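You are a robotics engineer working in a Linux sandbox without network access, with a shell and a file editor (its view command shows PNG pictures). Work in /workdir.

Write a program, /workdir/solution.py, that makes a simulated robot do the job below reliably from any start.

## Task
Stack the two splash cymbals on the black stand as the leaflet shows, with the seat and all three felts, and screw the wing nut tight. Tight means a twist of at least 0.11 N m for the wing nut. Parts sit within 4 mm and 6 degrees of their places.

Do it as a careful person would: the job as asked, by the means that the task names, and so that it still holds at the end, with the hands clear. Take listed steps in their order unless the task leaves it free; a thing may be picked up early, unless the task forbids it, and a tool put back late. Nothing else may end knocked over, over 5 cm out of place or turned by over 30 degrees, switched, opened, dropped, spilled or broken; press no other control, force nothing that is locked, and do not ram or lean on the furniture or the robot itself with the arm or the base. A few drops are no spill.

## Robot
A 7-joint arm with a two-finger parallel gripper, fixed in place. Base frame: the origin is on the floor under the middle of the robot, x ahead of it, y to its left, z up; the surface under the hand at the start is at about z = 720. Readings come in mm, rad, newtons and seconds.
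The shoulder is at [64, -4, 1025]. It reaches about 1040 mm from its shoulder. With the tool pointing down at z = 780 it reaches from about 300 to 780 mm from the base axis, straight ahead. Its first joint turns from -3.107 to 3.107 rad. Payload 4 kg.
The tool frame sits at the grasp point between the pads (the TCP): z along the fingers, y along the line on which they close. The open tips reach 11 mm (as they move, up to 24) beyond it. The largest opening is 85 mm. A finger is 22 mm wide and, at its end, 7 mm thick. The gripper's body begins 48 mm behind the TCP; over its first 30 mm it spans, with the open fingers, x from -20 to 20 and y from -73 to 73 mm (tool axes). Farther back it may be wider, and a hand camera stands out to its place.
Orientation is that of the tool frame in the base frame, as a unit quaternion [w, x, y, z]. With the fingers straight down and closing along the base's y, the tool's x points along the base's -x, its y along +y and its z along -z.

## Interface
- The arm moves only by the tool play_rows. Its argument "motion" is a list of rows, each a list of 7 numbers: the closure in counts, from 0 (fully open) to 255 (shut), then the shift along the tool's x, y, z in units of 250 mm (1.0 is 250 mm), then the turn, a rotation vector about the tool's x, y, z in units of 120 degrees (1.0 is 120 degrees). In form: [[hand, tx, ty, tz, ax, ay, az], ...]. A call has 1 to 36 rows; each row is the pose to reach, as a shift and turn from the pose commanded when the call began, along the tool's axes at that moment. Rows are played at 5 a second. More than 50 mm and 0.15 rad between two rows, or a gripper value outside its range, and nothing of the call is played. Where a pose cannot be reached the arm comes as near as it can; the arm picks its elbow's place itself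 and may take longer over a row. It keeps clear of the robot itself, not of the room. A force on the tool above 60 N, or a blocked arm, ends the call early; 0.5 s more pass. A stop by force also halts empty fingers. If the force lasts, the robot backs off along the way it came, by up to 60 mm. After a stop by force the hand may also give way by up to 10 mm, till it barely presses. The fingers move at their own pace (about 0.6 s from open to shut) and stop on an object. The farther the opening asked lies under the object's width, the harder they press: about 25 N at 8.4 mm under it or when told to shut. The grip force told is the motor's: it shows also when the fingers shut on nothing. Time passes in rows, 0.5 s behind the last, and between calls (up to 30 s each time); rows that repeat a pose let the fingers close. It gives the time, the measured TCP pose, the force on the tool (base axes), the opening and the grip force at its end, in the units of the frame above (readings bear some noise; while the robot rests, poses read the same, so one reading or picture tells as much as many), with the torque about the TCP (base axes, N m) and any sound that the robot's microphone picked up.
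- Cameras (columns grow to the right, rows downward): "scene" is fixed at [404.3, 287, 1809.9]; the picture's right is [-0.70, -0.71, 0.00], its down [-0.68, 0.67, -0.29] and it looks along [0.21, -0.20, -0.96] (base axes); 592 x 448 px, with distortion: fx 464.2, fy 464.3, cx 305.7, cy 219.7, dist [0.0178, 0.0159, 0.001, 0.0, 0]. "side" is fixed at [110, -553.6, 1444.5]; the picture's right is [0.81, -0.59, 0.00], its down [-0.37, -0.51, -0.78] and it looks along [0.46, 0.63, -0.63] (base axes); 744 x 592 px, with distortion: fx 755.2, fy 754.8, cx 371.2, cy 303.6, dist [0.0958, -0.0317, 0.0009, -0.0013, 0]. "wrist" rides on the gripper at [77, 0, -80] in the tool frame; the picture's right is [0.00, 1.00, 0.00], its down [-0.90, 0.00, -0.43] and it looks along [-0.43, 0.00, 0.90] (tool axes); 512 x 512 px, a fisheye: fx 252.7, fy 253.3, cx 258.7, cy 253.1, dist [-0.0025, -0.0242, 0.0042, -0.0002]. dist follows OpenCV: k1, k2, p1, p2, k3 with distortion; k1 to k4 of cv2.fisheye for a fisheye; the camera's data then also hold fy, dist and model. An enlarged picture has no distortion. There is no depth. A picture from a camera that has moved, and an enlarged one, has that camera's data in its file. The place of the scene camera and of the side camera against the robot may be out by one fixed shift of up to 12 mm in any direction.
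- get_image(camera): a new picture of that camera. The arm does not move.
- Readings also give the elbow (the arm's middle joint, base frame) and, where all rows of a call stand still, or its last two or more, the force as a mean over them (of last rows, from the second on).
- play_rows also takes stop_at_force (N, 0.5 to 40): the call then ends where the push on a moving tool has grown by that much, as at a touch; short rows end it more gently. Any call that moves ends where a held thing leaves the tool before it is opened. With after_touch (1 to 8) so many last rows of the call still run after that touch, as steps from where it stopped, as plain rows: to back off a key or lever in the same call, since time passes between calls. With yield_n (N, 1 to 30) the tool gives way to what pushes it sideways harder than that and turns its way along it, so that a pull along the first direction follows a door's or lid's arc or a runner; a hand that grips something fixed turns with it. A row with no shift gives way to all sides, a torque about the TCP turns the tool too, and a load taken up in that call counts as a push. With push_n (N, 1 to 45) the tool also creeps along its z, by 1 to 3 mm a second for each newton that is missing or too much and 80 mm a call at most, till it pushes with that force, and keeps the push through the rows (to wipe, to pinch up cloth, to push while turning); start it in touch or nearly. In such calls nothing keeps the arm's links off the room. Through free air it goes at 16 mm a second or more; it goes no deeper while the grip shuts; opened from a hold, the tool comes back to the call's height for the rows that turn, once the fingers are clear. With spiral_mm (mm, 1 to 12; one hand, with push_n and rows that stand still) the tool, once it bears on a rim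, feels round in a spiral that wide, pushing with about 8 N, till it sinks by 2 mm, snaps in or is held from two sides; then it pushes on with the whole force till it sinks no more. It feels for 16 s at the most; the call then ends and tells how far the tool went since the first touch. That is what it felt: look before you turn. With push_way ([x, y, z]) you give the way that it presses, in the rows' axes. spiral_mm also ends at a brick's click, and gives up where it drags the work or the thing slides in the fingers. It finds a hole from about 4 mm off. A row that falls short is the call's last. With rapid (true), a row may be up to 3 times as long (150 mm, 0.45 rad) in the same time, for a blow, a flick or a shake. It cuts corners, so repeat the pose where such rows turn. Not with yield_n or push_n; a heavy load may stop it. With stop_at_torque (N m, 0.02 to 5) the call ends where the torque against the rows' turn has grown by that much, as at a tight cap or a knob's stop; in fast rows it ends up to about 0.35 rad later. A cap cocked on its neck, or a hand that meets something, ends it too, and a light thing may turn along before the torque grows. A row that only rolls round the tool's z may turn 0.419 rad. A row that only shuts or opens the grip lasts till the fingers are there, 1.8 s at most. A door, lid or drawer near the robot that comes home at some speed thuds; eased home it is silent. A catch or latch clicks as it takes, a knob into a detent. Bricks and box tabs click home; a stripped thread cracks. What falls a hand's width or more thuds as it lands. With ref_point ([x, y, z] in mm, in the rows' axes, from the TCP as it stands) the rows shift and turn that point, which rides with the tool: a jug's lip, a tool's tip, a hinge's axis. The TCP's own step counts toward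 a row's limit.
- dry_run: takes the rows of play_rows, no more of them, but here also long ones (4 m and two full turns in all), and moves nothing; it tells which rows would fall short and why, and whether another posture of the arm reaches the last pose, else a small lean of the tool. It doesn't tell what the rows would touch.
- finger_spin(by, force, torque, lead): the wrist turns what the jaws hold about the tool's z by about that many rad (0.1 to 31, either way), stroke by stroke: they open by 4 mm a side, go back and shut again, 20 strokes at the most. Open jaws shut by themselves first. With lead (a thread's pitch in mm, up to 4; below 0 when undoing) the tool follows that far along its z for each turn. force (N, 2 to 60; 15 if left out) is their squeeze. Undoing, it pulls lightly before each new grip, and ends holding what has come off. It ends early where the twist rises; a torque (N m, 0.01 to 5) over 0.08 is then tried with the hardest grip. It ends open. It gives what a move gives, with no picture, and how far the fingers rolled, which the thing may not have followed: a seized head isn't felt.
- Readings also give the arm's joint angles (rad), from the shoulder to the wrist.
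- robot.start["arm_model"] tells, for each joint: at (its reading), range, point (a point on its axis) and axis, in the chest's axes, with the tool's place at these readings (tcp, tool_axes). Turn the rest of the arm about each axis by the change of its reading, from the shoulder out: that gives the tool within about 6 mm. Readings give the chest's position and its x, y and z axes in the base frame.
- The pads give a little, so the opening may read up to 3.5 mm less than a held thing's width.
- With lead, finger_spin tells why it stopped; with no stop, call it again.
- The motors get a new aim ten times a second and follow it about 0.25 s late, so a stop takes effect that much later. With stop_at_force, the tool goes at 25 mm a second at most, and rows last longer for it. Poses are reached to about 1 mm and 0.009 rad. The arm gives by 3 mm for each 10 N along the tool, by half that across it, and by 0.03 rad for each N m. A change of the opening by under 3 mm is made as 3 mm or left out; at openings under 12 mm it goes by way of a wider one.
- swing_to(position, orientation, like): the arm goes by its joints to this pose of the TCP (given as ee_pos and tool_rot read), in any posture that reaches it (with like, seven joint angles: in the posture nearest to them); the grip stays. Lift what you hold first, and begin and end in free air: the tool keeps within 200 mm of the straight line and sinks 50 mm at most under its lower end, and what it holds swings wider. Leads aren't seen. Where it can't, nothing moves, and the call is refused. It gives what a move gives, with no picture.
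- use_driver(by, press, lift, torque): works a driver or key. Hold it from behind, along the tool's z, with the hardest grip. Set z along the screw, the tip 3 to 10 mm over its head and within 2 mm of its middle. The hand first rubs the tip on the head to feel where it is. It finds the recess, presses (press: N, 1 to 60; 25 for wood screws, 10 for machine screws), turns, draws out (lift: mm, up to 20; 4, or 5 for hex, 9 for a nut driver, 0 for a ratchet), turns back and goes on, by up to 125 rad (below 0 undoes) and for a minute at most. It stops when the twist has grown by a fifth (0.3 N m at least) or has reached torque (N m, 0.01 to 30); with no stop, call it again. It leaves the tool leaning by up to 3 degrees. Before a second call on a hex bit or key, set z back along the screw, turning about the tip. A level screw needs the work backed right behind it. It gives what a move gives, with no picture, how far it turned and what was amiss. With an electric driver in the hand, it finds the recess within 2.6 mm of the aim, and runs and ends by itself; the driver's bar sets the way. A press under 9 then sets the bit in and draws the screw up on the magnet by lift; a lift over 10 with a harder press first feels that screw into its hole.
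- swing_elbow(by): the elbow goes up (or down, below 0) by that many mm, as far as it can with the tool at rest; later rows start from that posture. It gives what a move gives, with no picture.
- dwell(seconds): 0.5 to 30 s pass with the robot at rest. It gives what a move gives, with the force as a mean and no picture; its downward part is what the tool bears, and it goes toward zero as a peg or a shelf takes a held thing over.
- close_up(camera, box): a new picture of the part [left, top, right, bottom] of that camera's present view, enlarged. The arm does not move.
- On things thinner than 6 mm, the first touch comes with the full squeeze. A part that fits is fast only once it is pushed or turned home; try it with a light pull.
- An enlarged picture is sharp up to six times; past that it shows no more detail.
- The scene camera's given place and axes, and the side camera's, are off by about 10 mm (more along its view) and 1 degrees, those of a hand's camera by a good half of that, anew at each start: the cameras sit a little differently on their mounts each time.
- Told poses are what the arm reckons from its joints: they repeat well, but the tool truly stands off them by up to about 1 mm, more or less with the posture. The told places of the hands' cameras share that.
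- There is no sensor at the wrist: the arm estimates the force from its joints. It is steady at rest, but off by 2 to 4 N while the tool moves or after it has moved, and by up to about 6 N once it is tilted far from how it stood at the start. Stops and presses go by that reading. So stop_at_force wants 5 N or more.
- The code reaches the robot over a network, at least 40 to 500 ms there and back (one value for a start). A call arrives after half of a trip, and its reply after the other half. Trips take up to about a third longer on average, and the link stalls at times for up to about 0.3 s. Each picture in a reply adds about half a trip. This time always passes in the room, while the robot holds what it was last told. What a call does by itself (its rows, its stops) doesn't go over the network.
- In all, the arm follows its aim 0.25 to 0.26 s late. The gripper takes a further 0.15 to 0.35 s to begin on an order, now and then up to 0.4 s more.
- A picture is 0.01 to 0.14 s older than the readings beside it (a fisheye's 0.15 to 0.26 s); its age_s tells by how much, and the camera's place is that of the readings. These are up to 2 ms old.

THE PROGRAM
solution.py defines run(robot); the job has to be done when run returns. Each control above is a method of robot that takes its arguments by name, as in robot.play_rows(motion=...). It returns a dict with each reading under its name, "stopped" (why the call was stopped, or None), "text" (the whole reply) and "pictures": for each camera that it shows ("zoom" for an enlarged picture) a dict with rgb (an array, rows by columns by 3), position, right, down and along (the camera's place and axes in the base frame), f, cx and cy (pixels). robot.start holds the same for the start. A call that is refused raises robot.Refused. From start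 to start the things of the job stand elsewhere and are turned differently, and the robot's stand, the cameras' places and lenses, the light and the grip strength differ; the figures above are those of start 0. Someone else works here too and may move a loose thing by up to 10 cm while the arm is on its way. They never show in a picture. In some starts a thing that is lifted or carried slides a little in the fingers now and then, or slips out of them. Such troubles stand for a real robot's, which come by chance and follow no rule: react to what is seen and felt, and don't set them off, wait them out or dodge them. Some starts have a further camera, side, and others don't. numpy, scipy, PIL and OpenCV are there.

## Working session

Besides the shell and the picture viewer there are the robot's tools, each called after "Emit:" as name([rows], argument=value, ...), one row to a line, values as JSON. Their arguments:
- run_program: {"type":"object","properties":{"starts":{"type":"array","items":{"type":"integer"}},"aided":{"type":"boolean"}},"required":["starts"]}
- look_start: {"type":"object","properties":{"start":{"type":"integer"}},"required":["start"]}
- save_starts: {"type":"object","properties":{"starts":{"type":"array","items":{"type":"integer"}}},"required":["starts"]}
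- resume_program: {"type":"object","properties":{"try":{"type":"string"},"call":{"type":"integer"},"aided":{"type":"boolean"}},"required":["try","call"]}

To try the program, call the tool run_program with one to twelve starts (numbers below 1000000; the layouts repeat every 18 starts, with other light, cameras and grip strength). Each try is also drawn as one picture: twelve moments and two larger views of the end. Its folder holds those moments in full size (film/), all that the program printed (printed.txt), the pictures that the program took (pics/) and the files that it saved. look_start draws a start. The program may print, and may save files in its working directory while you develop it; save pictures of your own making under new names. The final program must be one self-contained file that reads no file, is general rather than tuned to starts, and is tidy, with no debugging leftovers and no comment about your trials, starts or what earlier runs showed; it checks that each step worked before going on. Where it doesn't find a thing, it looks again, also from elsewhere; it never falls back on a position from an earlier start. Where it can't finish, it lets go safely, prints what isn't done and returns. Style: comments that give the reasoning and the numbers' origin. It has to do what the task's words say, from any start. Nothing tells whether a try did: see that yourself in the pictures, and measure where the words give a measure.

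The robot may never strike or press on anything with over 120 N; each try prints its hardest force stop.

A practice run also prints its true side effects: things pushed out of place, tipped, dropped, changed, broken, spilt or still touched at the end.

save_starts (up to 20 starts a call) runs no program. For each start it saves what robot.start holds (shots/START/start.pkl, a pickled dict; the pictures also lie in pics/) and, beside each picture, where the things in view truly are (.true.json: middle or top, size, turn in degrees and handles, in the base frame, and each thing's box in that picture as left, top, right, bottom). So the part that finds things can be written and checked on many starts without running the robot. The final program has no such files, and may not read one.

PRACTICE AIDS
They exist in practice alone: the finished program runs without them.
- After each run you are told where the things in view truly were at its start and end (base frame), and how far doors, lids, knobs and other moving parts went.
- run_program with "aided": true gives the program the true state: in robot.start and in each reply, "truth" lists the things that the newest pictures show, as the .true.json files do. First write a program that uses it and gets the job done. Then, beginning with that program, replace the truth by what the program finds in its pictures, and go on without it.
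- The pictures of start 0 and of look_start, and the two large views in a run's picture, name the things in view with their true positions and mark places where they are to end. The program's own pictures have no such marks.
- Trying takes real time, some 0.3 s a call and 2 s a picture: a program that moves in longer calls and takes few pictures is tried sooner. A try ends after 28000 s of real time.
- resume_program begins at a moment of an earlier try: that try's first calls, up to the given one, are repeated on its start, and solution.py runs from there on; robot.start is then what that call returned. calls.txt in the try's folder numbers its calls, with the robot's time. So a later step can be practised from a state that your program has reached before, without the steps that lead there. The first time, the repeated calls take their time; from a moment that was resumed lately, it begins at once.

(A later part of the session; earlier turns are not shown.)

```bash
cd /workdir && sed -n 270,470p src/g_job.py
```

```text
    def plan_yaw(self, foot, rise, tilt=0.0, wrist=0.0, direct=False):
        """The yaw with room for lowering the load to a place, near a wrist angle (rad), or None.
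        With direct, the straight way from here to the top of that descent has to be free too."""
        body, hand, options = self.body(), hand_points(self.arm.width + 16), []
        for yaw in range(0, 360, 10):
            pose = self.holding_pose(foot, yaw, tilt)
            path = [pose.moved(z * UP) for z in np.linspace(0, rise, 8)]
            if pose.axes[2, 2] > -0.5 or joint_margin(path) < 0:
                continue
            room = self.bench.room(path, hand[hand[:, 2] < -20])        # the finger tips are meant to come close
            if direct:
                way = self.arm.aim.steps(path[-1], 20)
                smooth = np.abs(np.diff(posture([self.arm.aim, *way]), axis=0)).max() < 0.4
                room = min(room, self.bench.room(way, body) - 5) if smooth and joint_margin(way) > -0.1 else 0
            if room > 2:
                options.append((min(room, 20) - 4 * abs(posture([pose])[0, 6] - wrist), yaw))
        return max(options)[1] if options else None

    def put_down(self):
        """Stand the load on a free spot, by a low way if there is one.  A part that was taken up lying is turned as
        far toward upright as the hand can lean; the nut drops onto its foot from 30 degrees, the seat from 55."""
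        arm, part = self.arm, self.load.part
        spot = self.bench.free_spot(at(arm.pose.position, TABLE))
        radius, _, height = part.solids[0]
        steepest = 48 if part is SEAT else 24
        for low, tilt in [*product([True], range(0, steepest + 1, 4)), *product([False], range(0, 140, 4))]:
            foot = spot + (radius * np.sin(np.radians(tilt)) + height * max(-np.cos(np.radians(tilt)), 0)) * UP
            yaw = self.plan_yaw(foot, 45 if low else TRAVEL - TABLE, tilt, arm.reply["joint angles"][6], low)
            if yaw is not None:
                break
        else:
            raise Trouble(f"no room to put the {part.name} down")
        pose = self.holding_pose(foot, yaw, tilt)
        if not low:
            self.rise()
            self.travel(pose.lifted(TRAVEL))
        arm.move(pose.moved(45 * UP), pose.moved(15 * UP))
        arm.feel(pose.moved(0.3 * UP))
        self.let_go(min(max(part.opening, arm.width + 16), 85))
        self.rise()

    def let_go(self, opening):
        self.load = None
        self.arm.grip(opening)

    def awkward(self):
        """The parts that would be hard to get at once the large cymbal overhangs the table."""
        if LARGE in self.bench.stack:
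            return []
        later = copy(self.bench)
        later.stack = list(ORDER[:-1])
        later.things = [thing for thing in later.things if thing.part is not LARGE]
        return [thing for thing in later.every(FELT) + later.every(NUT) if gap(thing.fit.foot, later.stand) < 260
                for grip in [plan_grip(later, thing)]
                if not grip or grip.wide or grip.room < 7 or later.beyond_stand(thing.place) < 60]

    def take(self, part):
        """Get one such part into an upright grip; one that needs another grip is first set down anew."""
        for _ in range(4):
            grips = [grip for thing in self.bench.every(part) for grip in [plan_grip(self.bench, thing)] if grip]
            if not grips:
                for thing in self.bench.every(part):
                    self.bench.forget(thing)
                raise Trouble(f"no {part.name} is in sight and in reach")
            # Taking the one closest to the robot first clears the way to the cymbals.
            urgent = self.awkward() if len(grips) > 1 else []
            grip = min(grips, key=lambda grip: (grip.thing not in urgent, grip.lean, grip.pose.position[0]))
            upright = grip.lean == 0 and not (grip.wide or grip.thing.fallen)
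            self.pick(grip, keep=upright)
            if upright:
                return
            self.put_down()
            self.overlook()
            self.survey()
        raise Trouble(f"the {part.name} can't be taken upright")

    def gather(self):
        """Bring the awkward parts out into the open."""
        for _ in range(3):
            grip = next(filter(None, (plan_grip(self.bench, thing) for thing in self.awkward())), None)
            if not grip:
                return
            self.pick(grip)
            self.put_down()
            self.overlook()

    def find_rod(self, view, search=10.0, part=None):
        """The rod's tip, found by way of the uppermost part or of one that should lie on that."""
        stack = self.bench.stack
        z = self.bench.level() if part else self.bench.level(len(stack) - 1) if stack else TABLE
        part = part or (stack[-1] if stack else STAND)
        # Alone, a cymbal's hole would fit the sleeve's rim too, so all rings are first sought together.
        column = [(3.15, ROD_TOP - z, WHOLE)] + [(6.25, SLEEVE_TOP - z, WHOLE)] * (part in CYMBALS)
        rough = find(view, (*part.rings, *column), Fit(at(self.bench.stand, z)), search)
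        below = find(view, part.rings, rough, 2.0, tilt=0.01 if part is STAND else 3.0)
        return find(view, ROD_TIP, Fit(at(below.foot, ROD_TOP)), 2.5), below

    def see_load(self, view):
        """Measure how a small part sits in the jaws; it may have slid along the pads."""
        part, expected = self.load.part, self.held()
        squash = (self.arm.width - 0.5) / part.width if part is FELT else 1.0
        view = view.unsquashed(self.arm.pose, squash)

        def best_of(*slides):
            """Its apparent size tells the height only roughly, so a slide has to show clearly to count."""
            return max((find(view, part.rings, Fit(expected.point(slide), expected.axis), 8, tilt=6.0, height=1.5)
                        for slide in slides), key=lambda fit: fit.support - 0.015 * abs(fit.foot[2] - expected.foot[2]))

        fit = best_of(0, 3, -3, 6, -6, 9)
        if fit.support < 0.65:      # at its true height a part has 0.7 or more
            fit = max(fit, best_of(-9, -12, -15, 12), key=lambda fit: fit.support)
        if fit.support < 0.5:
            raise Trouble(f"the {part.name} is not in the fingers as it was")
        self.hold(part, fit)
        self.load.fit.foot[1] *= squash
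        return fit

    def line_up(self, yaw):
        """Hover over the rod and measure it and the load in one picture.  Gives the rod's tip."""
        part, arm = self.load.part, self.arm
        for _ in range(3):
            # From 50 mm above the tip and 10 mm behind it, the hand camera sees it past the load.
            hover = self.holding_pose(at(self.bench.stand, ROD_TOP + 50), yaw)
            self.travel(hover.moved(-10 * hover.axes[:, 0]))
            expected = self.held()
            view = self.eyes.close([expected.point(part.solids[-1][2]), expected.foot,
                                    at(self.bench.stand, self.bench.level())], 28)
            tip, below = self.find_rod(view)
            if tip.support < 0.4 or below.support < 0.35:
                raise Trouble("the rod is not where it was")
            self.bench.stand = at(tip.foot, TABLE)
            if self.see_load(view).tilt < 3:
                return tip.foot
        raise Trouble(f"the {part.name} won't stay upright")

    def thread(self, part):
        """Put the held seat, felt or nut over the rod."""
        arm = self.arm
        # A squashed felt does not pass the seat's sleeve; it drops home once it is let go there.
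        # The nut slides 5.5 mm down the rod till its thread stops it.
        end = {SEAT: self.bench.level() + 0.5, FELT: SLEEVE_TOP + 1, NUT: ROD_TOP - 8}[part]
        # The nut starts with the wrist wound back, so that it gets most of a turn in one go.
        yaw = self.plan_yaw(at(self.bench.stand, end), ROD_TOP + 50 - end, wrist=2.6 if part is NUT else 0.0)
        if yaw is None:
            raise Trouble("no room for the hand at the stand")
        caught = ROD_TOP - 3 if part is NUT else end + 8       # a part that stops higher is not on the rod
        for _ in range(3):
            tip = self.line_up(yaw)
            over = self.holding_pose(tip, yaw, 1.0)        # a measured tilt is good to a degree
            arm.move(over.moved(20 * UP), over.moved(6 * UP))
            arm.feel(over.moved((end - ROD_TOP) * UP))
            if self.held().foot[2] > caught and part is not FELT:      # a felt would slide in the fingers
                arm.play([arm.aim] * 2, push_n=8, spiral_mm=4)
                if end + 2 < self.held().foot[2] < ROD_TOP - 6:
                    arm.feel(arm.aim.moved((end - self.held().foot[2]) * UP))
            if self.held().foot[2] < caught:
                break
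            arm.move(arm.aim.moved((ROD_TOP + 30 - self.held().foot[2]) * UP))
        else:
            raise Trouble(f"the {part.name} does not go onto the rod")
        if part is NUT:
            self.turn(self.held().foot, np.degrees(posture([arm.aim])[0, 6] + 2.6), push_n=5)
        self.let_go(60 if part is NUT else part.opening)
        arm.move(arm.aim.lifted(TRAVEL))

    # ------------------------------------------------------------ the cymbals

    @staticmethod
    def pinch(part, foot, yaw, tilt, flip):
        """The pose that holds a cymbal by its rim, the near side raised by a tilt, and the cymbal's fit."""
        lean = rot("z", yaw) @ rot("y", tilt)
        rim = foot + lean @ [-part.radius, 0, part.rings[0][1] - 0.5]
        return Pose(rim, from_aside(yaw, tilt - BOW, flip)).back(tip_reach(0) - OVERLAP), Fit(foot, lean[:, 2])

    def plan_cymbal(self, thing):
        """From which side to take a cymbal and from which to lay it on, as (take, its fit, lay, opening).

        The rim is too close to the table for a level hand, so the jaws close with the hand a
        little high: the lower finger tips the cymbal about the far edge of its rest's column."""
        part, bench = thing.part, self.bench
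        tilt, laying = (12.0, 8.0) if part is LARGE else (15.0, 9.5)
        takes, lays = [], []
        for yaw in range(-100, 101, 5):
            for flip in (1, -1):
                pivot = thing.fit.foot + 16 * rot("z", yaw)[:, 0]
                foot = pivot - 16 * (rot("z", yaw) @ rot("y", tilt))[:, 0]
                pose, fit = self.pinch(part, foot, yaw, tilt, flip)
                opening = 2 * (pose.position[2] - thing.fit.point(part.rings[0][1])[2] + 6.5)
                path = [pose.back(CLEAR).lifted(z) for z in np.linspace(1000, pose.position[2] + 30, 6)]
                path += [pose.back(d) for d in np.linspace(CLEAR, 0, 4)] + [pose.lifted(z) for z in (850, 900, 940)]
                margin = joint_margin(path)
                if margin > 0:
                    room = bench.room(path, hand_points(opening), thing)
                    takes.append((min(room, 25) + 40 * min(margin, 0.25), room, yaw, flip, pose, fit, opening))
                lay = self.pinch(part, at(bench.stand, bench.level() + 4), yaw, laying, flip)[0]
                path = [lay.lifted(z) for z in (930, 890, 860)] + [lay, lay.back(CLEAR / 2)]
                path += [lay.back(CLEAR).lifted(z) for z in np.linspace(lay.position[2], 1000, 5)]
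                margin = joint_margin(path)
                if margin > 0:
                    hand = hand_points(14)
                    room = bench.room(path, hand[hand[:, 2] < -30], thing)
```

View /workdir/runs/041_start154/film.png

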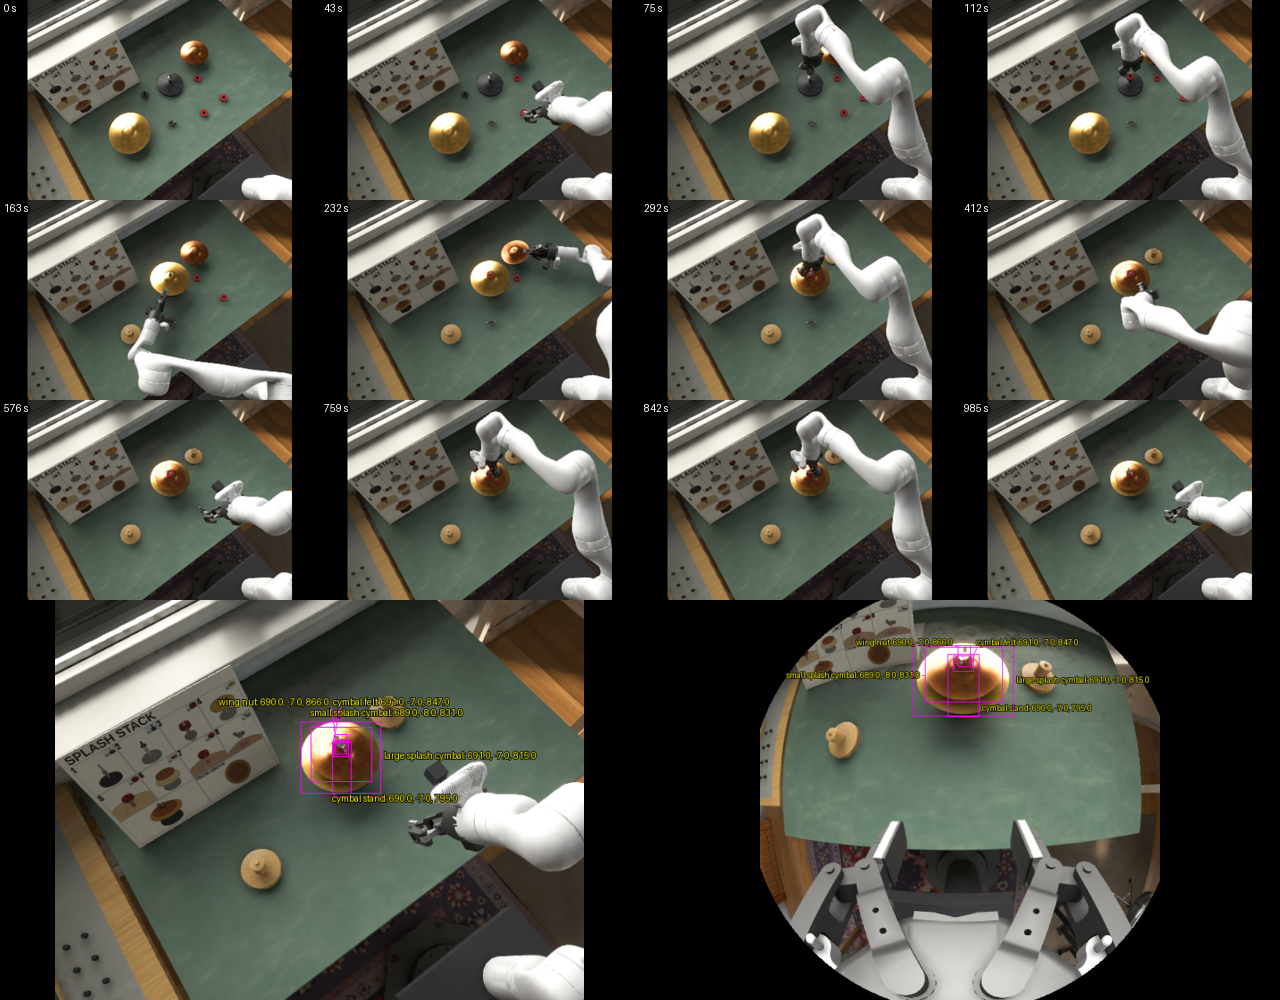

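```bash
cd /workdir && awk '{printf "%s:%s:%s ", $1,$2,substr($4,1,5)} END{print ""}' runs/041_start154/calls.txt | tr ' ' '\n' | sed -n 215,400p | tr '\n' ' '; ls runs/041_start154/pics | grep png | tr '\n' ' ' | cut -c1-3500
```

```text
215:378.9:play_ 216:379.1:get_i 217:379.7:close 218:380.5:close 219:387.9:swing 220:389.6:play_ 221:389.9:close 222:392.5:play_ 223:394.6:play_ 224:394.9:close 225:399.1:play_ 226:400.9:play_ 227:402.4:play_ 228:404.4:play_ 229:411.6:swing 230:413.4:swing 231:415.5:swing 232:417.3:swing 233:419.5:swing 234:421.4:swing 235:425.2:swing 236:426.8:play_ 237:435.1:swing 238:437.1:play_ 239:438.8:play_ 240:440.9:play_ 241:442.9:play_ 242:450.0:swing 243:451.9:play_ 244:452.2:get_i 245:452.7:close 246:453.5:close 247:461.8:swing 248:463.7:play_ 249:463.9:close 250:466.6:play_ 251:468.8:play_ 252:469.0:close 253:473.3:play_ 254:474.8:play_ 255:476.7:play_ 256:478.9:swing 257:480.9:play_ 258:486.5:swing 259:488.6:play_ 260:488.9:get_i 261:489.3:close 262:490.1:close 263:495.3:swing 264:497.2:play_ 265:497.5:close 266:500.1:play_ 267:502.2:play_ 268:502.5:close 269:506.9:play_ 270:509.9:play_ 271:511.4:play_ 272:513.5:play_ 273:520.1:swing 274:522.2:play_ 275:523.7:play_ 276:525.5:play_ 277:527.4:play_ 278:534.0:swing 279:536.0:play_ 280:536.3:get_i 281:536.8:close 282:537.7:close 283:545.9:swing 284:547.7:play_ 285:547.9:close 286:550.5:play_ 287:552.7:play_ 288:553.0:close 289:557.1:play_ 290:558.7:play_ 291:562.1:play_ 292:563.5:play_ 293:565.2:play_ 294:567.2:play_ 295:574.2:swing 296:575.7:play_ 297:576.0:get_i 298:576.4:close 299:577.2:close 300:579.9:swing 301:582.1:play_ 302:582.4:close 303:585.5:play_ 304:588.0:swing 305:590.1:play_ 306:590.4:get_i 307:590.9:close 308:591.7:close 309:594.6:swing 310:596.3:play_ 311:596.6:close 312:597.9:play_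 313:600.1:play_ 314:600.3:close 315:602.3:play_ 316:604.7:play_ 317:612.0:swing 318:612.2:close 319:613.9:play_ 320:615.3:play_ 321:623.4:play_ 322:624.5:play_ 323:627.1:play_ 324:628.5:play_ 325:628.8:close 326:636.4:swing 327:638.1:play_ 328:640.7:play_ 329:640.9:close 330:643.5:play_ 331:643.8:close 332:645.2:play_ 333:647.1:play_ 334:648.0:play_ 335:653.8:play_ 336:656.2:play_ 337:656.4:close 338:662.4:play_ 339:662.6:close 340:664.0:play_ 341:666.0:play_ 342:666.9:play_ 343:673.3:play_ 344:675.6:play_ 345:675.9:close 346:681.9:play_ 347:682.2:close 348:683.5:play_ 349:685.6:play_ 350:686.6:play_ 351:688.4:play_ 352:690.8:play_ 353:691.0:close 354:692.6:play_ 355:692.9:close 356:694.2:play_ 357:696.2:play_ 358:697.7:play_ 359:700.3:play_ 360:700.5:close 361:702.1:play_ 362:702.4:close 363:703.8:play_ 364:705.9:play_ 365:707.0:play_ 366:710.5:play_ 367:713.1:play_ 368:713.4:close 369:719.4:play_ 370:719.7:close 371:721.1:play_ 372:723.2:play_ 373:724.3:play_ 374:730.2:play_ 375:732.8:play_ 376:733.1:close 377:739.1:play_ 378:739.4:close 379:740.8:play_ 380:742.9:play_ 381:744.0:play_ 382:750.3:play_ 383:752.9:play_ 384:753.2:close 385:759.2:play_ 386:759.4:close 387:760.8:play_ 388:763.0:play_ 389:763.9:play_ 390:768.0:play_ 391:770.0:play_ 392:770.2:close 393:771.8:play_ 394:772.1:close 395:773.5:play_ 396:775.6:play_ 397:777.2:play_ 398:779.5:play_ 399:779.8:close 400:785.8:play_ 000_scene.png 000_side.png 000_wrist.png 004_wrist.png 005_wrist.png 006_wrist.png 007_wrist.png 008_zoom.png 009_zoom.png 010_zoom.png 011_zoom.png 012_zoom.png 017_wrist.png 018_wrist.png 019_wrist.png 020_wrist.png 024_wrist.png 025_wrist.png 026_wrist.png 027_wrist.png 028_zoom.png 029_zoom.png 031_zoom.png 032_zoom.png 035_wrist.png 036_zoom.png 040_zoom.png 044_zoom.png 050_zoom.png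 057_zoom.png 061_wrist.png 062_zoom.png 066_zoom.png 070_zoom.png 075_zoom.png 081_zoom.png 085_wrist.png 086_zoom.png 087_zoom.png 091_zoom.png 092_zoom.png 093_zoom.png 097_zoom.png 103_zoom.png 104_zoom.png 106_zoom.png 109_zoom.png 111_zoom.png 113_zoom.png 115_zoom.png 122_zoom.png 124_wrist.png 125_zoom.png 128_zoom.png 132_zoom.png 136_zoom.png 142_zoom.png 146_wrist.png 147_zoom.png 148_zoom.png 152_zoom.png 153_zoom.png 154_zoom.png 157_zoom.png 163_zoom.png 164_zoom.png 166_zoom.png 168_zoom.png 171_zoom.png 173_zoom.png 179_zoom.png 181_wrist.png 182_zoom.png 185_zoom.png 189_zoom.png 193_zoom.png 199_zoom.png 202_wrist.png 203_zoom.png 206_zoom.png 210_zoom.png 217_wrist.png 218_zoom.png 219_zoom.png 223_zoom.png 226_zoom.png 236_wrist.png 237_zoom.png 238_zoom.png 241_zoom.png 244_zoom.png 252_wrist.png 253_zoom.png 254_zoom.png 258_zoom.png 261_zoom.png 293_wrist.png 294_zoom.png 295_zoom.png 299_zoom.png 302_zoom.png 312_wrist.png 313_zoom.png 314_zoom.png 317_zoom.png 320_zoom.png 333_wrist.png 334_zoom.png 335_zoom.png 339_zoom.png 342_zoom.png 352_wrist.png 353_zoom.png 354_zoom.png 357_zoom.png 361_wrist.png 362_zoom.png 363_zoom.png 366_zoom.png 369_zoom.png 374_zoom.png 381_zoom.png 385_zoom.png 387_zoom.png 394_zoom.png 396_zoom.png 402_zoom.png 405_zoom.png 411_zoom.png 413_zoom.png 418_zoom.png 420_zoom.png 426_zoom.png 429_zoom.png 435_zoom.png 437_zoom.png 443_zoom.png 446_zoom.png 452_zoom.png 454_zoom.png 459_zoom.png 461_zoom.png 467_zoom.png 469_zoom.png 475_zoom.png 477_zoom.png 482_zoom.png 484_zoom.png 489_zoom.png 491_zoom.png 497_zoom.png 500_zoom.png 506_zoom.png 508_zoom.png 514_zoom.png 516_zoom.png 523_zoom.png 525_zoom.png 530_zoom.png 532_zoom.png 538_zoom.png 540_zoom.png 546_zoom.png 549_zoom.png 555_zoom.png 557_zoom.png 563_zoom.png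 565_zoom.png 570_zoom.png 
```

```bash
cd /workdir && python3 - <<'EOF'
from PIL import Image, ImageDraw
import json
ns=[218,219,223,226,237,238,241,244,253,254,258,261,294,295,299,302,313,314,317,320,334,335,339,342,353,354,357,362,363,366,369,374]
W=200
im=Image.new('RGB',(W*8,W*4))
for i,n in enumerate(ns):
    p=Image.open(f'runs/041_start154/pics/{n:03d}_zoom.png').convert('RGB'); p.thumbnail((W,W))
    d=ImageDraw.Draw(p); d.text((3,3),str(n),fill=(255,255,0))
    im.paste(p,((i%8)*W,(i//8)*W))
im.save('tmp/n154.png')
EOF
awk '{printf "%s:%s:%s ", $1,$2,substr($4,1,5)} END{print ""}' runs/041_start154/calls.txt | tr ' ' '\n' | sed -n 180,215p | tr '\n' ' '
```

```text
180:315.6:play_ 181:316.8:play_ 182:319.9:swing 183:322.1:play_ 184:322.3:get_i 185:322.8:close 186:323.6:close 187:328.7:swing 188:330.5:play_ 189:330.7:close 190:333.3:play_ 191:335.4:play_ 192:335.7:close 193:339.6:play_ 194:341.2:play_ 195:343.1:play_ 196:346.0:swing 197:347.6:play_ 198:348.7:play_ 199:351.4:swing 200:353.6:play_ 201:353.8:get_i 202:354.3:close 203:355.1:close 204:357.8:swing 205:359.7:play_ 206:360.0:close 207:361.4:play_ 208:363.5:play_ 209:363.8:close 210:365.9:play_ 211:368.3:play_ 212:371.9:swing 213:373.2:play_ 214:376.7:swing 215:378.9:play_ 
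```

View /workdir/tmp/n154.png

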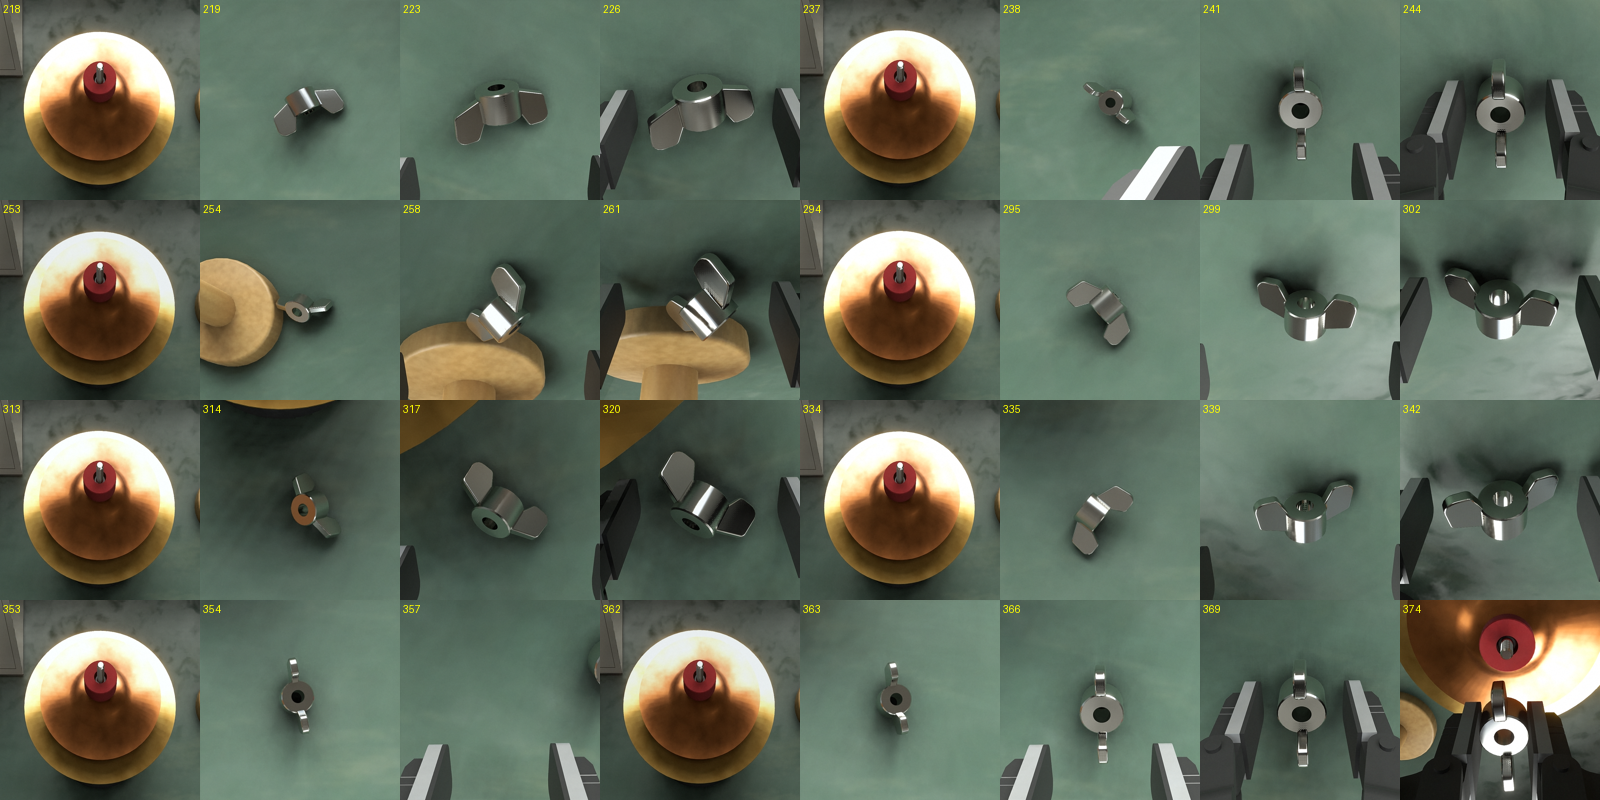

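```bash
cd /workdir && for d in runs/*/; do if grep -q "box=\[170,230,346,406\]" $d/solution.py 2>/dev/null; then echo "== $d"; cut -c1-160 $d/printed.txt | head -14; fi; done; echo; grep -n "NUT = \|SEAT = \|FELT = " -A4 src/a_parts.py | cut -c1-170; echo; grep -h "left the tool" runs/03[1568]_*/printed.txt runs/041_*/printed.txt | cut -d: -f1 | sort | uniq -c; for d in runs/03[1568]_* runs/041_*; do n=$(grep -c "left the tool" $d/printed.txt); [ $n -gt 0 ] && echo -n "$(basename $d):$n "; done
```

```text
== runs/015_start36/
36 36.6 0.8 [ 494.2 -203.4  745.3] [0.3, -1.0, 1.8]
the arm stopped: stopped in row 4: the held thing left the tool; the commanded pose is now the measured one
32 41.4 0.0 [ 493.8 -203.4  745.6] [-0.4, -1.2, 0.5]
28 31.1 9.4 [ 494.1 -203.3  746.2] [-1.0, -1.0, 2.9]
24 28.9 16.4 [ 494.2 -203.3  746.3] [-0.9, -1.0, 3.5]
20 27.8 24.7 [ 494.2 -203.3  746.4] [-0.4, -1.1, 3.4]
14 27.8 24.0 [ 494.3 -203.2  746.4] [-1.0, -0.8, 3.5]
0 27.8 24.5 [ 494.3 -203.1  746.4] [-0.7, -0.9, 3.7]
27.8 24.6
20 27.8 24.6 [ 493.6 -203.1  775.7] [0.5, -0.9, -0.4]
26 29.6 14.2 [ 493.6 -203.1  775.6] [0.3, -0.9, -0.4]
30 30.0 0.1 [ 493.6 -203.1  775.7] [0.0, -0.7, -0.6]
34 34.0 0.1 [ 493.6 -203.1  775.7] [0.5, -1.0, -0.6]
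== runs/017_start51/
380.4 [685.8  85.2 767.3] 21.6 0.5 [686.0, 84.0, 753.0] 0 [740.0, 765.0]
stopped in row 2: the held thing left the tool; the commanded pose is now the measured one
381.1 [685.8  85.7 778.1] 0.0 24.3 [686.0, 84.0, 732.0] 0 [720.0, 745.0]

32:SEAT = Part("seat", ((20.0, 8.0, WHOLE), (6.25, 46.0, WHOLE), (4.55, 46.0, WHOLE), (20.0, 0.0, NEAR)),
33-            ((20, 0, 8), (6.5, 0, 46)), rise=8.0, width=12.5, opening=30, tips=20)
34:FELT = Part("felt", ((19.0, 12.7, WHOLE), (7.5, 12.7, WHOLE), (19.0, 0.0, NEAR)),
35-            ((19, 0, 13),), rise=12.7, width=38, opening=54, tips=3.5)
36:NUT = Part("wing nut", ((10.55, 17.0, WHOLE), (4.3, 17.0, WHOLE)),
37-           ((11, 0, 17), (26, 4, 25)), width=22, opening=38, tips=3.0)
38-SPAN = 50.0                     # of the nut, over its wings
39-# A wing's outline as (radius, height), from the top of the body round to its foot.
40-WING = ((10.0, 17.0), (15.0, 25.2), (22.5, 25.0), (25.0, 21.5), (23.6, 10.0), (11.0, 2.5))

      2 With the felt
      1 With the seat
     22 With the wing nut
031_start102:4 031_start103:2 031_start105:1 031_start106:2 031_start107:2 031_start112:1 036_start127:1 036_start135:1 036_start136:1 038_start128:2 038_start140:2 038_start142:1 041_start151:1 041_start154:4 
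```

```bash
cd /workdir && md5sum solution.py && cmp solution.py runs/041_start154/solution.py && echo same-as-tested; sed -n 1,32p solution.py; echo ...; grep -nE "open\(|pickle|truth|\.json|imwrite|\.save\(|sleep|TODO|debug" solution.py; grep -niE "#.*(trial|tries|start [0-9]|earlier|practice|runs? )" solution.py; grep -n "print(" solution.py; python3 -m pyflakes solution.py 2>&1 | head; awk 'length>120' solution.py | wc -l; cat runs/038_*/printed.txt runs/041_*/printed.txt | sed 's/stopped in row [0-9]*: //' | sort | uniq -c
```

```text
1569aec17822ec2c9bfaf0b9ed48dc14  solution.py
same-as-tested
"""Stack two splash cymbals on their stand and tighten the wing nut.

The leaflet's order is: seat (disc down), felt, large cymbal (bell up), felt,
small cymbal (bell up), felt, wing nut.  Every part is a body of revolution, so
one routine finds them all: it fits their circular edges in the pictures.  A part
and the rod are measured in the same picture just before they meet, so that the
camera's errors and any slide in the fingers drop out.

Lengths are in mm and angles in degrees, unless a comment says otherwise.
"""
from contextlib import suppress
from copy import copy
from dataclasses import dataclass
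from itertools import product

import cv2
import numpy as np
from scipy.optimize import least_squares
from scipy.spatial.transform import Rotation

UP = np.array([0.0, 0.0, 1.0])
TABLE = 720.0                   # height of the table top, from the task's text


class Trouble(Exception):
    """A step did not go as it should."""


class OutOfReach(Trouble):
    """The arm can't get to a pose."""


...
1164:        print("The hand camera's mount could not be measured; going on with its told place.")
1746:                print(f"With the {part.name}: {trouble}.  Looking again.")
1756:        print("The stack is complete and the wing nut is tight.")
1759:        print(f"Stopped: {trouble}.  Not in place: {left}.  The wing nut is not tight.")
python3.13: No module named pyflakes
0
     24 The stack is complete and the wing nut is tight.
      1 With the felt: the felt is no longer where it was.  Looking again.
      1 With the wing nut: no free way for the hand.  Looking again.
     10 With the wing nut: the held thing left the tool; the commanded pose is now the measured one.  Looking again.
      2 With the wing nut: the wing nut has moved.  Looking again.
      1 With the wing nut: the wing nut is no longer where it was.  Looking again.
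      1 With the wing nut: the wing nut is not to be seen on the rod.  Looking again.
```

```bash
cd /workdir && for d in runs/0[23]*_*; do r=$(basename $d); echo "${r%%_*} $(grep -c 'stack is complete' $d/printed.txt 2>/dev/null) $(grep -c '^Stopped' $d/printed.txt 2>/dev/null) $(grep -c 'development logging' $d/solution.py 2>/dev/null) ${r##*start}"; done | awk '{k=$1; n[k]++; ok[k]+=$2; st[k]+=$3; dv[k]+=$4; s[k]=s[k]" "$5} END{for(k in n) print k,"n",n[k],"complete",ok[k],"stopped",st[k],"dev",dv[k],s[k]}' | sort | tail -14; grep -l "^Stopped" runs/03*/printed.txt; md5sum solution.py
```

```text
026 n 8 complete 0 stopped 0 dev 8  40 42 44 45 71 76 83 87
027 n 12 complete 11 stopped 1 dev 12  100 101 90 91 92 93 94 95 96 97 98 99
028 n 6 complete 0 stopped 0 dev 6  40 42 44 45 49 96
029 n 6 complete 0 stopped 0 dev 6  40 44 46 49 71 83
030 n 5 complete 0 stopped 0 dev 5  45 46 49 71 83
031 n 12 complete 11 stopped 1 dev 0  102 103 104 105 106 107 108 109 110 111 112 113
032 n 1 complete 0 stopped 0 dev 1  112
033 n 1 complete 0 stopped 0 dev 1  112
034 n 1 complete 0 stopped 0 dev 1  112
035 n 12 complete 12 stopped 0 dev 0  114 115 116 117 118 119 120 121 122 123 124 125
036 n 12 complete 11 stopped 1 dev 0  126 127 128 129 130 131 132 133 134 135 136 137
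037 n 3 complete 0 stopped 0 dev 3  115 128 135
038 n 12 complete 12 stopped 0 dev 0  128 138 139 140 141 142 143 144 145 146 147 148
039 n 1 complete 0 stopped 0 dev 1  139
runs/031_start112/printed.txt
runs/036_start128/printed.txt
1569aec17822ec2c9bfaf0b9ed48dc14  solution.py
```

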